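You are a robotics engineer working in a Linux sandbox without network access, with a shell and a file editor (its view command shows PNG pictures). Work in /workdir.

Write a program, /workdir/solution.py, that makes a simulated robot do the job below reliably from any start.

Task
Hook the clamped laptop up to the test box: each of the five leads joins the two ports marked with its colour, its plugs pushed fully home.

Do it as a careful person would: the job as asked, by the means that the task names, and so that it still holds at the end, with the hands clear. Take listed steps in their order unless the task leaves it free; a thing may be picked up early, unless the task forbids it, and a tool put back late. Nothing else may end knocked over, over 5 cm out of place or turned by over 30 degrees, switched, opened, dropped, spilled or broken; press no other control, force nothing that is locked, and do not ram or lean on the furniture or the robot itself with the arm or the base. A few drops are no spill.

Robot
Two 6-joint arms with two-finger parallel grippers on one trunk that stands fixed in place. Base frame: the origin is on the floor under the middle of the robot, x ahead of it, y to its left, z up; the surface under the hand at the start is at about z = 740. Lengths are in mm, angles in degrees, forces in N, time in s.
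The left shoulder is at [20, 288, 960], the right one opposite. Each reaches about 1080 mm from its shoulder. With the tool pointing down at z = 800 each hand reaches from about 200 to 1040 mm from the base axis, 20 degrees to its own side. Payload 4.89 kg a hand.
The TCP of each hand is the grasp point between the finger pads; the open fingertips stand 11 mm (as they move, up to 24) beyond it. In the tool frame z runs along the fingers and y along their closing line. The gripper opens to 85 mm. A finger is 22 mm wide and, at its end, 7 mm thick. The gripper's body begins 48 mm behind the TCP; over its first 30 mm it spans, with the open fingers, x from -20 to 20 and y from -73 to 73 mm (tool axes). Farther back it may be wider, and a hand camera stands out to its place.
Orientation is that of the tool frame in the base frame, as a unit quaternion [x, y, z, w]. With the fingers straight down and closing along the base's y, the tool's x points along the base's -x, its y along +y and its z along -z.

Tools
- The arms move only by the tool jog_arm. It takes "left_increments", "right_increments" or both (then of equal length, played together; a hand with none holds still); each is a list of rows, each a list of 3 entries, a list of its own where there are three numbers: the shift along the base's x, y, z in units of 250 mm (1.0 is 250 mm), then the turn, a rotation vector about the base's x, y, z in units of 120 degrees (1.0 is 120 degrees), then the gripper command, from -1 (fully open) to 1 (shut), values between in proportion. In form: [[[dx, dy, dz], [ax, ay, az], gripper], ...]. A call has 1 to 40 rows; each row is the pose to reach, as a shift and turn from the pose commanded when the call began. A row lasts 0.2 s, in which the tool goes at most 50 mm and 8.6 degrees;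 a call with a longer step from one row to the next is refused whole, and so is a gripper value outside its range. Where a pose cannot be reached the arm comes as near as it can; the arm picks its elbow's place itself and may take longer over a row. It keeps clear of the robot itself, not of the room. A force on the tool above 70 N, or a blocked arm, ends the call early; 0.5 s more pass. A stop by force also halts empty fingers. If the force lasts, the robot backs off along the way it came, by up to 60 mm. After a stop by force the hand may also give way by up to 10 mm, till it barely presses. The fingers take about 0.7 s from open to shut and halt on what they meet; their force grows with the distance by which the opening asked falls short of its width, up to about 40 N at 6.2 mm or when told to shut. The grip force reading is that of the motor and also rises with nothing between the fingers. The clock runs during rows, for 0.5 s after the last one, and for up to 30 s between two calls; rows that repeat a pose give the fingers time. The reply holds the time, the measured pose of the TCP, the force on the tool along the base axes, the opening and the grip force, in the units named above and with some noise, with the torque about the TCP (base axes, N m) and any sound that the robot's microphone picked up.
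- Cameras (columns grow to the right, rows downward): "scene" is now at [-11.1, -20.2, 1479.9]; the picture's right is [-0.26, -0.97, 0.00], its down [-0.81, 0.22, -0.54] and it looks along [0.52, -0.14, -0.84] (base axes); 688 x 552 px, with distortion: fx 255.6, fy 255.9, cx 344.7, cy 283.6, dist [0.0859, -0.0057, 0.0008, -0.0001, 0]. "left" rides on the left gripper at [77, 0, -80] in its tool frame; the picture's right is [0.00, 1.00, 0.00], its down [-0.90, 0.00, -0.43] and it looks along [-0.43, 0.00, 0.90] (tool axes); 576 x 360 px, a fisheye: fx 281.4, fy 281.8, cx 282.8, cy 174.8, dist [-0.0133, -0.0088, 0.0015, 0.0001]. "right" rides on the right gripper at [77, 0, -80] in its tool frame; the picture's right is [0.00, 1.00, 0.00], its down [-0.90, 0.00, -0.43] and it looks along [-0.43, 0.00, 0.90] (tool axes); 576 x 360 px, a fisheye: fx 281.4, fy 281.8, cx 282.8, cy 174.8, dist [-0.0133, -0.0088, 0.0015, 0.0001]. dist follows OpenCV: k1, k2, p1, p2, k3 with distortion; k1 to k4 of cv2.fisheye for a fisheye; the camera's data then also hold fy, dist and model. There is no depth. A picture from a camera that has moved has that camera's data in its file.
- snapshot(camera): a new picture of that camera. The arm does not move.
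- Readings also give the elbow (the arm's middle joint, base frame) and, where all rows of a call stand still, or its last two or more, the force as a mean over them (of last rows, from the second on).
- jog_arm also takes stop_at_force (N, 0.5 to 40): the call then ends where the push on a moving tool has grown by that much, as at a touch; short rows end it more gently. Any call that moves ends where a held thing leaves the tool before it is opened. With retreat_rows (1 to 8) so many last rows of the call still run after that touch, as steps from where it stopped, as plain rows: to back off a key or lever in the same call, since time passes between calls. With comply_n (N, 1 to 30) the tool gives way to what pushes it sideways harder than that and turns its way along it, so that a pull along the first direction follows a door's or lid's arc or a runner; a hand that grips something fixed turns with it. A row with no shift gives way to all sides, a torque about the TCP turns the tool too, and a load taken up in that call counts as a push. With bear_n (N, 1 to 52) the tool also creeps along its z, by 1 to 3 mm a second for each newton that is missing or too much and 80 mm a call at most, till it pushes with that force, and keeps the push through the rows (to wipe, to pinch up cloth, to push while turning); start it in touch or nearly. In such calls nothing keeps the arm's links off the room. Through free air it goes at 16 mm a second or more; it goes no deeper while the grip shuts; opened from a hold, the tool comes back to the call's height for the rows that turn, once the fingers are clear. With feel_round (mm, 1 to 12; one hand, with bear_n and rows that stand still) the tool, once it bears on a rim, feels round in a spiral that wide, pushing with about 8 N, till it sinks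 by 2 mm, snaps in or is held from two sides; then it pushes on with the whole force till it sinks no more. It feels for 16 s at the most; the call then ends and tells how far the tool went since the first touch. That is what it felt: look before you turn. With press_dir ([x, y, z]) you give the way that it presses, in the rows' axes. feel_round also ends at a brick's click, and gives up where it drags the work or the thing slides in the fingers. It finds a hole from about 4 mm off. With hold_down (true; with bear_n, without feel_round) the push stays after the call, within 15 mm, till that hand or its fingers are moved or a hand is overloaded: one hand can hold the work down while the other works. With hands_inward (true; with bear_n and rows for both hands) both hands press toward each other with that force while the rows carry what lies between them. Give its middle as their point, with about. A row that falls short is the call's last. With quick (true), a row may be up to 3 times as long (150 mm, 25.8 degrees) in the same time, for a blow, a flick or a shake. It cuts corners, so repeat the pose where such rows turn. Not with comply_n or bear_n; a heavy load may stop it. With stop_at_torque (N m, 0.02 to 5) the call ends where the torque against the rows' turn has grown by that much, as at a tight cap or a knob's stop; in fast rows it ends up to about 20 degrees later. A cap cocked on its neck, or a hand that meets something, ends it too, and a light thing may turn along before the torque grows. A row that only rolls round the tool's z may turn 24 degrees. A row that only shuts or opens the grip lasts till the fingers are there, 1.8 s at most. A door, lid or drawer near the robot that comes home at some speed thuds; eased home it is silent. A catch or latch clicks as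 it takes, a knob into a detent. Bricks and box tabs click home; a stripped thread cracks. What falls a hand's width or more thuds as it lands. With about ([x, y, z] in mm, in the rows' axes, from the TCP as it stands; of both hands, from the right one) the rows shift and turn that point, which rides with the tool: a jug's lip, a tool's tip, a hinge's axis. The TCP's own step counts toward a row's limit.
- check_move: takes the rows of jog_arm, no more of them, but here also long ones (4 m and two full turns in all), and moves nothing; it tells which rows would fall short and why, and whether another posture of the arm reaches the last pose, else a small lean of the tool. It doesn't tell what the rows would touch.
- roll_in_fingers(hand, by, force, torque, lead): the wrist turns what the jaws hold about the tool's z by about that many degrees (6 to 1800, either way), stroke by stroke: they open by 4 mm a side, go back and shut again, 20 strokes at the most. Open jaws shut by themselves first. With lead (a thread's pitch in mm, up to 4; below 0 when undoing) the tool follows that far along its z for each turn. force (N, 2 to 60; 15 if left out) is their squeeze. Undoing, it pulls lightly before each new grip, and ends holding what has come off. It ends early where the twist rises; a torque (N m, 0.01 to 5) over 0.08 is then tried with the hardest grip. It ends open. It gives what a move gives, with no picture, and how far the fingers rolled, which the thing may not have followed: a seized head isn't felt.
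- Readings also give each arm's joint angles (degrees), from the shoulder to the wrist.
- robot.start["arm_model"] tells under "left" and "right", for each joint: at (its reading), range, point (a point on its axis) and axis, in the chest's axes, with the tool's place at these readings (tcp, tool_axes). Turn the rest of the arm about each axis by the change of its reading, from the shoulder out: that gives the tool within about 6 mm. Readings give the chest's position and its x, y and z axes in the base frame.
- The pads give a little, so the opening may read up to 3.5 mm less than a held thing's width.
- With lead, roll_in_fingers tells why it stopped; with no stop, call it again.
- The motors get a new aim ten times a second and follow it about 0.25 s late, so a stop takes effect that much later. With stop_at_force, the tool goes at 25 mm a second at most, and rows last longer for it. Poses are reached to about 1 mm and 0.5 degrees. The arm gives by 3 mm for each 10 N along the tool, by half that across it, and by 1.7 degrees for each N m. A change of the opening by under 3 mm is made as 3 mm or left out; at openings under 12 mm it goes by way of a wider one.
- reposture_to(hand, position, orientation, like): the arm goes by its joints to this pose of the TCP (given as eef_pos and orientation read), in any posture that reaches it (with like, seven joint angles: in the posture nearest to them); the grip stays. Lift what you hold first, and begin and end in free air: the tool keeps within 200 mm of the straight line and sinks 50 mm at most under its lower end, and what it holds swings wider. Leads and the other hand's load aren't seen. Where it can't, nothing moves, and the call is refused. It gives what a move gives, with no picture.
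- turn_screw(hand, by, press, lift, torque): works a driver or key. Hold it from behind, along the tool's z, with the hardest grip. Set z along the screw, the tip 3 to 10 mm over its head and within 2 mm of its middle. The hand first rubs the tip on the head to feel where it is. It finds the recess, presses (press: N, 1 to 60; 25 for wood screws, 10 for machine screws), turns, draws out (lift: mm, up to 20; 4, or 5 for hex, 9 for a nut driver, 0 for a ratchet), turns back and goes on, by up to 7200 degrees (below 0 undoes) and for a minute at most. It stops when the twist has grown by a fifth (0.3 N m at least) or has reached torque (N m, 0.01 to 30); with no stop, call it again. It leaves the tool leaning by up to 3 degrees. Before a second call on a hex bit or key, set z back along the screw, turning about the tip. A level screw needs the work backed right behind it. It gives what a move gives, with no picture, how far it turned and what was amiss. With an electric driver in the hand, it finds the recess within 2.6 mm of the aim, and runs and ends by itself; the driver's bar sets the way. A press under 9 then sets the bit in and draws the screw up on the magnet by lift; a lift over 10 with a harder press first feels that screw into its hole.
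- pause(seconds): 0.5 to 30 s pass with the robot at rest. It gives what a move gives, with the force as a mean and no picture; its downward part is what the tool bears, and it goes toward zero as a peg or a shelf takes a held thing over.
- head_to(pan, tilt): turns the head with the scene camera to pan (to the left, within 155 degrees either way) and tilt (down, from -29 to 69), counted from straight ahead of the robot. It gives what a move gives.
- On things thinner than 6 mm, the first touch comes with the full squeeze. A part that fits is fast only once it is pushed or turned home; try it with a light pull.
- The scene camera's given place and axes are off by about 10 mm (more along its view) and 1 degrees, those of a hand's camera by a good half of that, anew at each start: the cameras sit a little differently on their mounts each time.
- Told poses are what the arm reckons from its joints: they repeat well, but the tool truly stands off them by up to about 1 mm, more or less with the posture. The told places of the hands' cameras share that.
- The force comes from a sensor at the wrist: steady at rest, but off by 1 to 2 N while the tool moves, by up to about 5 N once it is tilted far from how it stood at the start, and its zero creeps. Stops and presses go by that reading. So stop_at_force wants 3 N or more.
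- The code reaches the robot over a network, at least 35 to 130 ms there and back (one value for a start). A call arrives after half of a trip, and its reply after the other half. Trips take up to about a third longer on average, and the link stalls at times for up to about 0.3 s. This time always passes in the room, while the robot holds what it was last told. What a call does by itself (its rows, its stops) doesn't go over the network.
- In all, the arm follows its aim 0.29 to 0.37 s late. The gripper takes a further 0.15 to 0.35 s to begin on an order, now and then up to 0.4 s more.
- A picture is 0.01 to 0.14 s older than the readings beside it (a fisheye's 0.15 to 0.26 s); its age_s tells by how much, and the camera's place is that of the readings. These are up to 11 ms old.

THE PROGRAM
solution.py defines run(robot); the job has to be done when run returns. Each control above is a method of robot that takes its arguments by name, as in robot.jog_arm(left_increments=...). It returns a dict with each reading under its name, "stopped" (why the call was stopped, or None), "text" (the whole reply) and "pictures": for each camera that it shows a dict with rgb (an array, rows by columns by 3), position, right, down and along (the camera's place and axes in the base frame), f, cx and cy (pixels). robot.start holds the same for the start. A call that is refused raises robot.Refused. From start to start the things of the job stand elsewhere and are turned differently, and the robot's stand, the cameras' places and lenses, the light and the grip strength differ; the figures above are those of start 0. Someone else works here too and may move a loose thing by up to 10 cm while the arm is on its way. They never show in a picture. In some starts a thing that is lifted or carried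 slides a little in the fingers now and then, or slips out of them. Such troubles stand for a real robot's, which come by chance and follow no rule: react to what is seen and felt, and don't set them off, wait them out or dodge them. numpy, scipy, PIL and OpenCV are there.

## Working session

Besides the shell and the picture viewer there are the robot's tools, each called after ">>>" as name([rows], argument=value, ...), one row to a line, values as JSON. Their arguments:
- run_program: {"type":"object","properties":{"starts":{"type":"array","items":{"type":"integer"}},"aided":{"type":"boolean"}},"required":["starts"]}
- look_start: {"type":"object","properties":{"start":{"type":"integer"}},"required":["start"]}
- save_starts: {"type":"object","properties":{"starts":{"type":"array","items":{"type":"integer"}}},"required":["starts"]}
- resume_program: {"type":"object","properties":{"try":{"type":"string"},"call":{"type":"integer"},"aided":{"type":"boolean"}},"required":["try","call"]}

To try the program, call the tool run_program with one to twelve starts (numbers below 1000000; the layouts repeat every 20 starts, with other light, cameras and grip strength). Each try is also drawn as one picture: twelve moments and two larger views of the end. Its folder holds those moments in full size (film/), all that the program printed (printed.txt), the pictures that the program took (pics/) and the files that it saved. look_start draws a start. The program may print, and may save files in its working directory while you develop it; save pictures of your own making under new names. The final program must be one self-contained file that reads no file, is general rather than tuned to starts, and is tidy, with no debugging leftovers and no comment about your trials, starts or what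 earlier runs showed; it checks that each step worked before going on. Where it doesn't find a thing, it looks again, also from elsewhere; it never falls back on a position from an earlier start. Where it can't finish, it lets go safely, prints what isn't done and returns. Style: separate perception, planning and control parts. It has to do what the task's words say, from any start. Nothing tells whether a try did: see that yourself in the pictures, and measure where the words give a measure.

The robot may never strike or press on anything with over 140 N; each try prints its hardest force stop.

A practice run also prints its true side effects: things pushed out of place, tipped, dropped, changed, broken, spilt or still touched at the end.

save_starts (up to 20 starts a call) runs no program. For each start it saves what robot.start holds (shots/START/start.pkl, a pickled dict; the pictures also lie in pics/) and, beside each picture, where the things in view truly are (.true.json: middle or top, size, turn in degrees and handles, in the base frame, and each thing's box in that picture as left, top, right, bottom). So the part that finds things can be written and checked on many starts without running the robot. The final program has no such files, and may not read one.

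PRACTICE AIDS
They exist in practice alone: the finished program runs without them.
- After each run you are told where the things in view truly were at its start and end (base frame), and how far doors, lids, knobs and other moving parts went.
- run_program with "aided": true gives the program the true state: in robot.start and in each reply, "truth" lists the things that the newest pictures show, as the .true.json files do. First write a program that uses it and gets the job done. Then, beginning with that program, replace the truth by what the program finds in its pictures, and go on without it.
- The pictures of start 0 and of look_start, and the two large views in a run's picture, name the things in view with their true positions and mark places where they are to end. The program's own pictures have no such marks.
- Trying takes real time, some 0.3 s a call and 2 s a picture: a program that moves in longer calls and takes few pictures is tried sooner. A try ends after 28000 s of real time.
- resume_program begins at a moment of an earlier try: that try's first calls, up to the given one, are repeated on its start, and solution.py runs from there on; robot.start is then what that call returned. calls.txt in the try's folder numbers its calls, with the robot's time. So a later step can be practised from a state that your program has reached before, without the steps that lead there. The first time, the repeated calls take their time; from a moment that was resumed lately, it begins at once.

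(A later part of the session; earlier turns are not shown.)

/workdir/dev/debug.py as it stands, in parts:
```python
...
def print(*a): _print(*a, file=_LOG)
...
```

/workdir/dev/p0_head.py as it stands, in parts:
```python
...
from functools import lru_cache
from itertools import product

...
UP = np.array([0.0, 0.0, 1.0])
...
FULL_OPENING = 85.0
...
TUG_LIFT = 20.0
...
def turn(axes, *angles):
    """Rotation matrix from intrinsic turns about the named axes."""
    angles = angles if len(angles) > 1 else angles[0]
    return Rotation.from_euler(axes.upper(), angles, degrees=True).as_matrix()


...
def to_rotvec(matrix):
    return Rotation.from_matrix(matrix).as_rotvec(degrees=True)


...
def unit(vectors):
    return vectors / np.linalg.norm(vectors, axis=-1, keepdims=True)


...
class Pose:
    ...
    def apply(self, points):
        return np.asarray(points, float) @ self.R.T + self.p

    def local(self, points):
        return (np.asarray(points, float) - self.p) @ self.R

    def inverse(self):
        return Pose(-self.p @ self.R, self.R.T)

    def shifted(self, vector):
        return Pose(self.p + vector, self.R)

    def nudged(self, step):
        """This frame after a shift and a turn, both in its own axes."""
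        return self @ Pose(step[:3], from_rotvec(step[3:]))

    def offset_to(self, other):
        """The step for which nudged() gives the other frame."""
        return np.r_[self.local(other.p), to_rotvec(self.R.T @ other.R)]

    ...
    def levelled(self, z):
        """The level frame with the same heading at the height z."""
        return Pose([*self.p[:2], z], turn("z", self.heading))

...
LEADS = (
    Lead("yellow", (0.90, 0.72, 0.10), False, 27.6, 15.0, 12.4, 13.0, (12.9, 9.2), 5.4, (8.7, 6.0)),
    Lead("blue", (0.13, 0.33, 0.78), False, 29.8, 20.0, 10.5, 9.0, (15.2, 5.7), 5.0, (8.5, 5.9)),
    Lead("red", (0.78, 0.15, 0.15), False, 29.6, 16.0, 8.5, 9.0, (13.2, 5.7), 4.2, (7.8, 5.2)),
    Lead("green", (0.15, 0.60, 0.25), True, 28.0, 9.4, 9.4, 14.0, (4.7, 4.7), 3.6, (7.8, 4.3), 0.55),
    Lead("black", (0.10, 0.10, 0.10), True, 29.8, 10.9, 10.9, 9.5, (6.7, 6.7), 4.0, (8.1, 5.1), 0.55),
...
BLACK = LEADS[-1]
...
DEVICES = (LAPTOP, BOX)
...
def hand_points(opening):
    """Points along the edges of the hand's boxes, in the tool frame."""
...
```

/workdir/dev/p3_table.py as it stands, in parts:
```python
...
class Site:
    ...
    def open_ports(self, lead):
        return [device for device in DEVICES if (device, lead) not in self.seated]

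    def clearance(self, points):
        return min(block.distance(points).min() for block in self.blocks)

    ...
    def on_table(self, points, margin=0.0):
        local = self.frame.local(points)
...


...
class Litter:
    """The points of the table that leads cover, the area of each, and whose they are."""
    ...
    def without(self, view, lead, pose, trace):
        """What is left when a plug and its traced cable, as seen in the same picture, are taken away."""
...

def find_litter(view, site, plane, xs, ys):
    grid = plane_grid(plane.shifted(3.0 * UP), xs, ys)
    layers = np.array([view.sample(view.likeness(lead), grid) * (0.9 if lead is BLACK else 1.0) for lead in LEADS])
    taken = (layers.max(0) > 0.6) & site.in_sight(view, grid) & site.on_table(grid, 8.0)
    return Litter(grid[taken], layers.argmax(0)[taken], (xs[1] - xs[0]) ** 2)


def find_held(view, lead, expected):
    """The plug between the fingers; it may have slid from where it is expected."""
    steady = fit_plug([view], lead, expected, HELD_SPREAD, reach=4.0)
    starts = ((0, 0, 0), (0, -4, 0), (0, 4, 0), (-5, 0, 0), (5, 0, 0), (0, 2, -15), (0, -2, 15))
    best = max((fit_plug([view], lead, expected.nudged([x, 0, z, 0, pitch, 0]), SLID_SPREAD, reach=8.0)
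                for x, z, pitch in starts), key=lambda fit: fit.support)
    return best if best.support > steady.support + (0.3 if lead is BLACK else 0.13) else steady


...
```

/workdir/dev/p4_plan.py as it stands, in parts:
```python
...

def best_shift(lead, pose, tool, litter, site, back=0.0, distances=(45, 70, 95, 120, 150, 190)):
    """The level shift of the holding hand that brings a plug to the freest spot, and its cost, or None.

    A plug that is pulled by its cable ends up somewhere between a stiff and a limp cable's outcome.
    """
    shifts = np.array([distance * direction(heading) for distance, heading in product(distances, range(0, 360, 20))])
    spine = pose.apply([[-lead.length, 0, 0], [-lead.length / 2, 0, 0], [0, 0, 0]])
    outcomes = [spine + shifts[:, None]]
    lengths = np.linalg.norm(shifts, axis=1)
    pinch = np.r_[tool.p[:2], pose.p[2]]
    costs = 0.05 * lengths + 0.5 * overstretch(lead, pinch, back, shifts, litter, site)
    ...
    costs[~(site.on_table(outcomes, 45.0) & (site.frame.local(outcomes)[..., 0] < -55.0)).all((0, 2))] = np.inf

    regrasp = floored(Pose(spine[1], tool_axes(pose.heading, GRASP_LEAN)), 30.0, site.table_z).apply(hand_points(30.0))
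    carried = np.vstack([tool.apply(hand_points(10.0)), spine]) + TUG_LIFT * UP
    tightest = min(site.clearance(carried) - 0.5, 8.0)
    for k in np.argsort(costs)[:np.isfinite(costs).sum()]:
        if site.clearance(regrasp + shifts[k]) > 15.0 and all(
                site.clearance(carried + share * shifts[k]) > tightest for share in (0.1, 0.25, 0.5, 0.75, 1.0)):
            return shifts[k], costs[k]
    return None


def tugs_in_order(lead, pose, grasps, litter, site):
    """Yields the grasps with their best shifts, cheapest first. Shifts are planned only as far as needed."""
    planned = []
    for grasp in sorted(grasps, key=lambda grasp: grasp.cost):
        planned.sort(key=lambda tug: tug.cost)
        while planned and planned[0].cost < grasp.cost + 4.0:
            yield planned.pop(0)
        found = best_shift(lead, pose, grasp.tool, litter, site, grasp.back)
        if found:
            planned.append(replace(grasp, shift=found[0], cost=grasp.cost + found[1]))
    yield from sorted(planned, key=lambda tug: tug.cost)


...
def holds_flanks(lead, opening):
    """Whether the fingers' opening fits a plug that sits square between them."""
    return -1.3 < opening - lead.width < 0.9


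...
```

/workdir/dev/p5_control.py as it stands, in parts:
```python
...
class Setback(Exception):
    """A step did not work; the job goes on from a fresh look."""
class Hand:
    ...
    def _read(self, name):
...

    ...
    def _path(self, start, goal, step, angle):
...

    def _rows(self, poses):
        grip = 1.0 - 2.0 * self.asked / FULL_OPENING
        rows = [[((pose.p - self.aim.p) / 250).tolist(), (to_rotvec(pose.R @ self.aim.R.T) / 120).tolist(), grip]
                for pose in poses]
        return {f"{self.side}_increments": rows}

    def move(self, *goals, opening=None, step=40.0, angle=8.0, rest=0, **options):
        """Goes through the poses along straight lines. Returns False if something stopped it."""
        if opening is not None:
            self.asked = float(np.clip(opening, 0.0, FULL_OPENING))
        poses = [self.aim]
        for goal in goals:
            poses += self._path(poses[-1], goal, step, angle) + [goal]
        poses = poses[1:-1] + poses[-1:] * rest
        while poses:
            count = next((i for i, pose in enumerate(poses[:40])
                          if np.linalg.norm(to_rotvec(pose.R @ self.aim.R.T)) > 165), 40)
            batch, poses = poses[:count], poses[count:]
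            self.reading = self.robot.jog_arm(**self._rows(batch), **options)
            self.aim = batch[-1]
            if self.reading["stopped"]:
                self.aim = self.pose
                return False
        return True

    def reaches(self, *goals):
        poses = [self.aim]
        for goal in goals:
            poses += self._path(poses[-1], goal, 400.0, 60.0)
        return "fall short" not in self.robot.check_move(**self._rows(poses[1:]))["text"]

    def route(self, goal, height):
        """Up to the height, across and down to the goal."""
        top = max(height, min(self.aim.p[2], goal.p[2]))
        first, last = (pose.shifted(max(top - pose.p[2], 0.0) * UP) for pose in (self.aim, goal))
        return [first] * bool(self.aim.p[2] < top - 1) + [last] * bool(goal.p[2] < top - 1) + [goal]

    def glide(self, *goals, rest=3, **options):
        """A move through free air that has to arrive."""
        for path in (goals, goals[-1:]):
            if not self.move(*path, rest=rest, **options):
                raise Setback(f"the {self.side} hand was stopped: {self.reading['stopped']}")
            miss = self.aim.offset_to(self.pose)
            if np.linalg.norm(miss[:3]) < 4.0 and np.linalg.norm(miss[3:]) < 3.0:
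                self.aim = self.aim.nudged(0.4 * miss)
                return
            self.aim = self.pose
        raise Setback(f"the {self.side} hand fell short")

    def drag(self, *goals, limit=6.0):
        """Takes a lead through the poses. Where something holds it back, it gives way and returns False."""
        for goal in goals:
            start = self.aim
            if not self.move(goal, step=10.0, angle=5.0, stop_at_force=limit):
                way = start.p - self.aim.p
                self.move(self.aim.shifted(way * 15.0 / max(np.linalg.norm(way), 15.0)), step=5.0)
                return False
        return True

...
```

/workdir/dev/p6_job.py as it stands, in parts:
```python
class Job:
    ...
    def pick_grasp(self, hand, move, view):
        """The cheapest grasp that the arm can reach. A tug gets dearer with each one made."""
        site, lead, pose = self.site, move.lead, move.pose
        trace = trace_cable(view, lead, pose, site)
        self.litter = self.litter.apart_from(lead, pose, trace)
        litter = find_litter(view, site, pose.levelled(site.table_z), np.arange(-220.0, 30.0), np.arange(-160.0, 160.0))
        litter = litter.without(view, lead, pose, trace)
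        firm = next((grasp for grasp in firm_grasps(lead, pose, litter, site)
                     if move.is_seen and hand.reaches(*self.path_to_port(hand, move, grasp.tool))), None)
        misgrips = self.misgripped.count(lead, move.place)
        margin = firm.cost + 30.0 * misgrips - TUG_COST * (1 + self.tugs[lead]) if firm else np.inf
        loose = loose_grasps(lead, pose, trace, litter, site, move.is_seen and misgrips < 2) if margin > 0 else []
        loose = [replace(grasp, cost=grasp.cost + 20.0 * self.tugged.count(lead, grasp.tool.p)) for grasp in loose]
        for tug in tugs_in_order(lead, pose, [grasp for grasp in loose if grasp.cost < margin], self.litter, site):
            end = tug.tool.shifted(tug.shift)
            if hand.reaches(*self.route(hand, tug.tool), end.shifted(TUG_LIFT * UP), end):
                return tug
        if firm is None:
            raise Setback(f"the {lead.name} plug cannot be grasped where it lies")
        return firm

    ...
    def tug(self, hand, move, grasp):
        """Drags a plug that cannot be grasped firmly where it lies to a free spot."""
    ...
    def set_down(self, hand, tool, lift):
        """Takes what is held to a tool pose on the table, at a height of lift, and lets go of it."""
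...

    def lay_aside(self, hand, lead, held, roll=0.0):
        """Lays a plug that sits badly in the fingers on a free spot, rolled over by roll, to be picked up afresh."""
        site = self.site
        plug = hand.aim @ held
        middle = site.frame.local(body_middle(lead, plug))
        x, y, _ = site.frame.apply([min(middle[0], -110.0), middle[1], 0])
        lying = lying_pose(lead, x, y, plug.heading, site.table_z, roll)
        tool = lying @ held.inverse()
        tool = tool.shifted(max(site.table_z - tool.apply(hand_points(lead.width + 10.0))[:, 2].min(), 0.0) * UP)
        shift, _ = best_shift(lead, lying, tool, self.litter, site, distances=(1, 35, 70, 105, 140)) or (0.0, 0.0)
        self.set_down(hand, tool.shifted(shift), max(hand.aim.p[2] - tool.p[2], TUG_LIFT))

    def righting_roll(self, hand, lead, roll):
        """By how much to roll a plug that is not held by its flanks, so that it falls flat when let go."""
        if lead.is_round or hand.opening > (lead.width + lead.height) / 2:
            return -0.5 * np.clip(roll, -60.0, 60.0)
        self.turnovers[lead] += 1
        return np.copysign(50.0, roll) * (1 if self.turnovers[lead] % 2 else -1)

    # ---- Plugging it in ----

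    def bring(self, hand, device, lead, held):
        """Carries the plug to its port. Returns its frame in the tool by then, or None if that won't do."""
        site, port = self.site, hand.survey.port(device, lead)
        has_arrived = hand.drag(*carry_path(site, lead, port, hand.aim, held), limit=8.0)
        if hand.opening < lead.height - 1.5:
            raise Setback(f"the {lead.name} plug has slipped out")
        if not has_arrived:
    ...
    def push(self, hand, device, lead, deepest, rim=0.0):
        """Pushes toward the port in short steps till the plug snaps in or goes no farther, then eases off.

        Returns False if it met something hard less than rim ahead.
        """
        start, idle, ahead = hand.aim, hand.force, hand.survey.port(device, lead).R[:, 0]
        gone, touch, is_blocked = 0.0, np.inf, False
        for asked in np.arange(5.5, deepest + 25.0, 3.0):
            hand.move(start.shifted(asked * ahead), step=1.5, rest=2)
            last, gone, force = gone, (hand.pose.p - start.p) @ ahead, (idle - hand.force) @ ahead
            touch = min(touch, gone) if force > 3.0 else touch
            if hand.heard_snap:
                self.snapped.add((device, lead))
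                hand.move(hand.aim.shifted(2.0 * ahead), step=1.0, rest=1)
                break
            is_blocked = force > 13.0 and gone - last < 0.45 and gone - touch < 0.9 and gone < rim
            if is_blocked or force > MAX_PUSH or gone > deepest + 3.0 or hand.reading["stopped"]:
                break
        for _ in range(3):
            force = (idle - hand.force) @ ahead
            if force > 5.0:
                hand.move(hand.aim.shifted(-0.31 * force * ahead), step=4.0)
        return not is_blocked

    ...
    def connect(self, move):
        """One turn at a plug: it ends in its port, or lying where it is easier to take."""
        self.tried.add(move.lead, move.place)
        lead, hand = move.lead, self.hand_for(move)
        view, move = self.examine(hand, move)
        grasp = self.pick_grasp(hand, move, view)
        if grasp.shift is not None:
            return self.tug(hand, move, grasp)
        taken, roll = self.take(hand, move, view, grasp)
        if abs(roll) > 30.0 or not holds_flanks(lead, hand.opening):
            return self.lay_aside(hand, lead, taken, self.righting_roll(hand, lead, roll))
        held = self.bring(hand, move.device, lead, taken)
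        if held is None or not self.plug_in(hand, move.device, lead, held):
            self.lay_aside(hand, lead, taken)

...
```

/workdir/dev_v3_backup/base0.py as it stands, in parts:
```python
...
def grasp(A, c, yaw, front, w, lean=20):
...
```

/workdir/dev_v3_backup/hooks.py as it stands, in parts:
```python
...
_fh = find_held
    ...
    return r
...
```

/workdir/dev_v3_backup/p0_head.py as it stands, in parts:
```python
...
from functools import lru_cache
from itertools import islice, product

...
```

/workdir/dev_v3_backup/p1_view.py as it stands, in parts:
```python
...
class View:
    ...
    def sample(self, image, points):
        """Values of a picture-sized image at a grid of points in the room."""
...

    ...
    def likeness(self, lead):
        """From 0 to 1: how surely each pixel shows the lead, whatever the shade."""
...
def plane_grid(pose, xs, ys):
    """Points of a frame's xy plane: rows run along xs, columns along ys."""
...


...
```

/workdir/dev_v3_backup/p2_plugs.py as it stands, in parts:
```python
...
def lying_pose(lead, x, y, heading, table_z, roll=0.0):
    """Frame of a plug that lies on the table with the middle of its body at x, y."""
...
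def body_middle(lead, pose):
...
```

View /workdir/tmp/a.png

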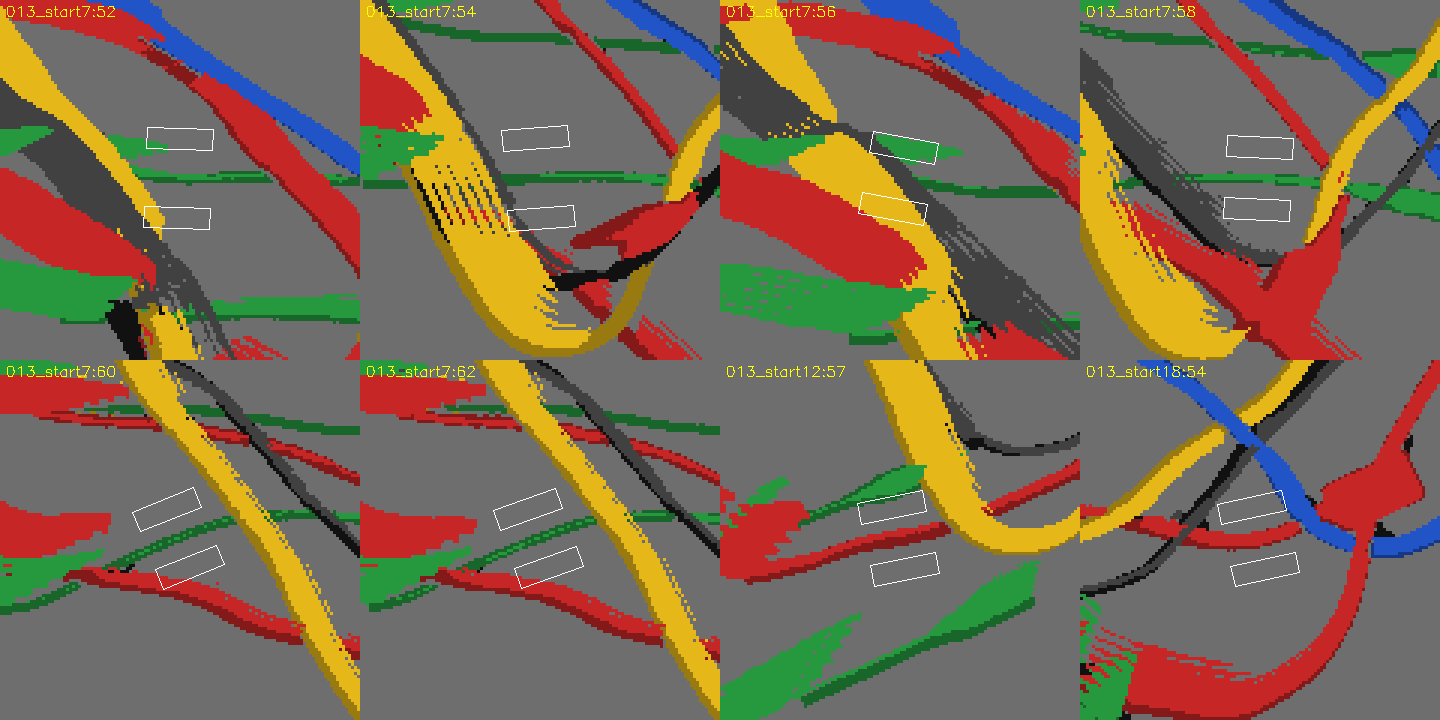

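```bash
cd /workdir && cat > tmp/sub.py <<'E'
def sub(p,pairs):
    s=open(p).read()
    for a,b in pairs:
        assert s.count(a)==1,(p,a,s.count(a))
        s=s.replace(a,b)
    open(p,'w').write(s)
def between(p,a,b):
    s=open(p).read(); i=s.index(a); return s[i:s.index(b,i)]
E
python - <<'E'
import sys; sys.path.insert(0,'tmp')
from sub import *
sub('dev/p0_head.py',[('from itertools import product','from itertools import islice, product')])
p='dev/p3_table.py'
sub(p,[(between(p,'def find_litter(','def find_held('),'''def find_litter(view, site, plane, xs, ys, raised=()):
    """The leads on a patch of the table. Those that hang from a port may also be at the raised heights."""
    layers = np.zeros((len(LEADS), len(xs), len(ys)))
    for height in (*raised, 3.0):
        grid = plane_grid(plane.shifted(height * UP), xs, ys)
        in_sight = site.in_sight(view, grid) & site.on_table(grid, 8.0)
        for layer, lead in zip(layers, LEADS):
            if height not in raised or len(site.open_ports(lead)) < len(DEVICES):
                like = view.sample(view.likeness(lead), grid) * (0.9 if lead is BLACK else 1.0)
                np.maximum(layer, like * in_sight, out=layer)
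    taken = layers.max(0) > 0.6
    return Litter(grid[taken], layers.argmax(0)[taken], (xs[1] - xs[0]) ** 2)


''')])
p='dev/p4_plan.py'
sub(p,[
('''def best_shift(lead, pose, tool, litter, site, back=0.0, distances=(45, 70, 95, 120, 150, 190)):
    """The level shift of the holding hand that brings a plug to the freest spot, and its cost, or None.
''','''def shifts_in_order(lead, pose, tool, litter, site, back=0.0, distances=(45, 70, 95, 120, 150, 190)):
    """Yields the level shifts of the holding hand that bring a plug to a free spot, with their costs, best first.
'''),
('''            return shifts[k], costs[k]
    return None
''','''            yield shifts[k], costs[k]
'''),
('''        found = best_shift(lead, pose, grasp.tool, litter, site, grasp.back)
        if found:
            planned.append(replace(grasp, shift=found[0], cost=grasp.cost + found[1]))
    yield from sorted(planned, key=lambda tug: tug.cost)
''','''        for shift, cost in islice(shifts_in_order(lead, pose, grasp.tool, litter, site, grasp.back), 1):
            planned.append(replace(grasp, shift=shift, cost=grasp.cost + cost))
    yield from sorted(planned, key=lambda tug: tug.cost)


def resting_places(lead, tool, held, roll, swing, litter, site):
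    """Yields tool poses that lay a held plug on a free spot, rolled and swung round, each with the lift to it."""
    plug, hand = tool @ held, hand_points(lead.width + 10.0)
    middle = site.frame.local(body_middle(lead, plug))
    x, y, _ = site.frame.apply([min(middle[0], -110.0), middle[1], 0])
    lying = lying_pose(lead, x, y, plug.heading + swing, site.table_z, roll)
    low = lying @ held.inverse()
    low = low.shifted(max(site.table_z - low.apply(hand)[:, 2].min(), 0.0) * UP)
    lift = np.clip(tool.p[2] - low.p[2] + 0.4 * abs(swing), 0.0, 50.0) + TUG_LIFT
    start = tool.shifted(max(low.p[2] + lift - tool.p[2], 0.0) * UP)
    tightest = min(site.clearance(start.apply(hand)) - 0.5, 5.0)
    distances = (90, 130, 170) if swing else (1, 35, 70, 105, 140)
    for shift, _ in shifts_in_order(lead, lying, low, litter, site, distances=distances):
        way = start.offset_to(low.shifted(shift + lift * UP))
        poses = [start.nudged(share * way) for share in (0.2, 0.4, 0.6, 0.8, 1.0)] + [low.shifted(shift)]
        if all(site.clearance(pose.apply(hand)) > tightest for pose in poses):
            yield poses[-1], lift
'''),
('-1.3 < opening - lead.width < 0.9','-1.3 < opening - lead.width < 0.65'),
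])
p='dev/p5_control.py'
sub(p,[
(between(p,'    def _rows(','    def reaches('),'''    def _rows(self, poses):
        """Rows from the aim through the poses; their turns count on beyond half a turn."""
        rows, last = [], np.zeros(3)
        for pose in poses:
            spin = to_rotvec(pose.R @ self.aim.R.T)
            last = spin - 360.0 * unit(spin) if np.linalg.norm(spin - last) > 180.0 else spin
            rows.append([((pose.p - self.aim.p) / 250).tolist(), (last / 120).tolist(),
                         1.0 - 2.0 * self.asked / FULL_OPENING])
        return {f"{self.side}_increments": rows}

    def _fell_short(self):
        """Whether the hand is farther from its aim than the load on it explains."""
        miss = self.aim.offset_to(self.pose)
        return (np.linalg.norm(miss[:3]) > 4.0 + 0.5 * np.linalg.norm(self.force)
                or np.linalg.norm(miss[3:]) > 3.0 + 4.0 * np.linalg.norm(self._read("moment")))

    def move(self, *goals, opening=None, step=40.0, angle=8.0, rest=0, **options):
        """Goes through the poses along straight lines. Returns False if it was stopped or fell short."""
        if opening is not None:
            self.asked = float(np.clip(opening, 0.0, FULL_OPENING))
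        poses = [self.aim]
        for goal in goals:
            poses += self._path(poses[-1], goal, step, angle) + [goal]
        poses = poses[1:-1] + poses[-1:] * rest
        while poses:
            count = next((i for i, pose in enumerate(poses[:40])
                          if np.linalg.norm(to_rotvec(pose.R @ self.aim.R.T)) > 165), 40)
            batch, poses = poses[:count], poses[count:]
            self.reading = self.robot.jog_arm(**self._rows(batch), **options)
            self.aim = batch[-1]
            if self.reading["stopped"] or self._fell_short():
                self.aim = self.pose
                return False
        return True

'''),
(between(p,'        for path in (goals, goals[-1:]):','    def drag('),'''        has_arrived = self.move(*goals, rest=rest, **options)
        if not (has_arrived or self.reading["stopped"]) and np.linalg.norm(self.aim.offset_to(goals[-1])) < 20.0:
            has_arrived = self.move(goals[-1], rest=rest)
        if not has_arrived:
            raise Setback(f"the {self.side} hand did not arrive: {self.reading['stopped'] or 'it fell short'}")
        self.aim = self.aim.nudged(0.4 * self.aim.offset_to(self.pose))

'''),
])
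p='dev/p6_job.py'
sub(p,[
('''        litter = find_litter(view, site, pose.levelled(site.table_z), np.arange(-220.0, 30.0), np.arange(-160.0, 160.0))
        litter = litter.without(view, lead, pose, trace)
''','''        xs, ys = np.arange(-220.0, 30.0), np.arange(-160.0, 160.0)
        litter = find_litter(view, site, pose.levelled(site.table_z), xs, ys, raised=(14.0, 25.0, 36.0))
        litter = litter.without(view, lead, pose, trace)
'''),
(between(p,'    def lay_aside(','    # ---- Plugging it in'),'''    def lay_aside(self, hand, lead, held, roll=0.0, swing=0.0):
        """Lays a plug that sits badly in the fingers on a free spot, to be picked up afresh."""
        for tool, lift in islice(resting_places(lead, hand.aim, held, roll, swing, self.litter, self.site), 20):
            if hand.reaches(tool.shifted(lift * UP), tool, tool.shifted(100.0 * UP)):
                return self.set_down(hand, tool, lift)
        raise Setback(f"there is no good spot to lay the {lead.name} plug")

    def turn_over(self, hand, lead, held):
        """Rolls a plug that stood on its edge, one way or the other, so that it falls flat when let go.

        If its twisted cable keeps standing it up again, it is also swung round and laid farther off.
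        """
        self.turnovers[lead] += 1
        count = self.turnovers[lead]
        swing = -np.copysign(60.0 + 30.0 * (count % 3), (hand.aim @ held).heading) * (count > 2)
        self.lay_aside(hand, lead, held, 50.0 * (-1) ** count, swing)

'''),
('''        if abs(roll) > 30.0 or not holds_flanks(lead, hand.opening):
            return self.lay_aside(hand, lead, taken, self.righting_roll(hand, lead, roll))
''','''        if not lead.is_round and hand.opening < (lead.width + lead.height) / 2:
            return self.turn_over(hand, lead, taken)
        if abs(roll) > 30.0 or not holds_flanks(lead, hand.opening):
            return self.lay_aside(hand, lead, taken, -0.5 * np.clip(roll, -60.0, 60.0))
'''),
('''            hand.move(start.shifted(asked * ahead), step=1.5, rest=2)
''','''            is_moving = hand.move(start.shifted(asked * ahead), step=1.5, rest=2)
'''),
('or gone > deepest + 3.0 or hand.reading["stopped"]:','or gone > deepest + 3.0 or not is_moving:'),
])
E
python - <<'E'
import re,glob,numpy as np
# how often would the new shortfall test fire wrongly in logged moves?
n=0;bad=[]
for f in sorted(glob.glob('/workdir/runs/01[23]_*/log.txt')):
    for l in open(f):
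        m=re.match(r'\s+#(\d+) to \[(.*?)\] at \[(.*?)\] F \[(.*?)\]',l)
        if m and 'STOP' not in l:
            a,b,F=(np.array(m.group(k).split(),float) for k in (2,3,4)); n+=1
            e=np.linalg.norm(a-b)-.5*np.linalg.norm(F)
            if e>2.8: bad.append((f[14:-8],int(m.group(1)),round(float(e),1),round(float(np.linalg.norm(F)))))
print(n,bad)
E
./build.sh runs/013_start7/v084.pkl; awk 'length>120{print FILENAME": "FNR": "length}' dev/p*.py
```

```text
4065 [('012_start1', 241, 4.5, 28), ('012_start1', 242, 4.7, 31), ('012_start1', 243, 5.9, 23), ('012_start1', 244, 7.6, 1), ('012_start10', 278, 3.3, 0), ('012_start10', 338, 3.3, 0), ('012_start7', 190, 3.0, 3), ('012_start7', 442, 2.8, 0), ('012_start7', 465, 2.8, 1), ('012_start7', 514, 3.2, 0), ('013_start15', 416, 12.2, 1), ('013_start15', 417, 12.0, 1), ('013_start15', 418, 11.7, 1), ('013_start15', 419, 12.3, 1), ('013_start15', 420, 12.1, 2), ('013_start15', 421, 12.6, 1), ('013_start15', 422, 12.5, 1), ('013_start19', 613, 6.8, 1), ('013_start19', 614, 6.5, 2), ('013_start19', 615, 6.4, 2), ('013_start19', 617, 6.4, 1), ('013_start19', 618, 6.7, 1), ('013_start19', 619, 6.6, 1), ('013_start19', 620, 6.7, 1), ('013_start7', 507, 7.8, 2), ('013_start7', 508, 8.0, 1), ('013_start7', 509, 8.1, 1), ('013_start7', 510, 39.0, 1), ('013_start7', 797, 30.2, 2), ('013_start7', 822, 8.9, 2), ('013_start7', 823, 9.1, 1), ('013_start7', 824, 9.1, 1), ('013_start7', 825, 39.2, 2), ('013_start7', 869, 21.0, 1), ('013_start7', 870, 20.7, 2), ('013_start7', 871, 20.9, 1), ('013_start7', 872, 44.3, 2), ('013_start7', 914, 7.6, 2), ('013_start7', 915, 7.9, 2), ('013_start7', 916, 8.0, 2), ('013_start7', 917, 38.3, 2), ('013_start7', 958, 7.7, 2), ('013_start7', 959, 8.3, 1), ('013_start7', 960, 8.2, 2), ('013_start7',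 961, 38.8, 2), ('013_start7', 995, 8.2, 2), ('013_start7', 996, 8.0, 2), ('013_start7', 997, 8.2, 1), ('013_start7', 998, 38.9, 2), ('013_start7', 1044, 17.2, 3), ('013_start7', 1045, 17.3, 2), ('013_start7', 1046, 17.5, 2), ('013_start7', 1047, 42.0, 2)]
1936 solution.py# resume at call 516
```

```bash
cd /workdir && ls && wc -l dev/*.py && cat build.sh && head -c 600 solution.py
```

```text
__pycache__
build.sh
dev
dev_v3_backup
pics
runs
shots
solution.py
start0
tmp
    63 dev/base0.py
    90 dev/debug.py
    26 dev/geo.py
    19 dev/hooks.py
    37 dev/lib.py
   276 dev/p0_head.py
   315 dev/p1_view.py
   203 dev/p2_plugs.py
   149 dev/p3_table.py
   283 dev/p4_plan.py
   131 dev/p5_control.py
   467 dev/p6_job.py
  2059 total
#!/bin/bash
# build.sh [final | path of a saved view to resume from]
cd /workdir
cat dev/p[0-9]*.py > solution.py
if [ "$1" != final ]; then
  cat dev/debug.py dev/hooks.py >> solution.py
  if [ -n "$1" ]; then python - "$1" >> solution.py <<'P'
import sys,pickle,base64
d=pickle.load(open(sys.argv[1],'rb')); print('# resume at call',d['call'],file=sys.stderr)
d={k:d[k] for k in ('surveys','side','site')}
print("import base64 as _b\nopen('resume.pkl','wb').write(_b.b64decode(%r))\n_RESUME='resume.pkl'"%base64.b64encode(pickle.dumps(d)))
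P
  else echo "_RESUME = None" >> solution.py; fi
fi
python -m py_compile solution.py && wc -l solution.py
"""Hook the clamped laptop up to the test box with the five coloured leads.

Perception finds the two rows of ports, calibrates the hand cameras on them and
fits plug models to pictures. Planning picks the next plug, the hand and the
grasp. Control moves the arms, feels each plug home and checks every step.
Lengths are in mm, angles in degrees and forces in N, in the robot's base frame.
"""
from collections import Counter
from dataclasses import dataclass, replace
from functools import lru_cache
from itertools import islice, product

import cv2
import numpy as np
from numpy.lib.stride_tricks i
```

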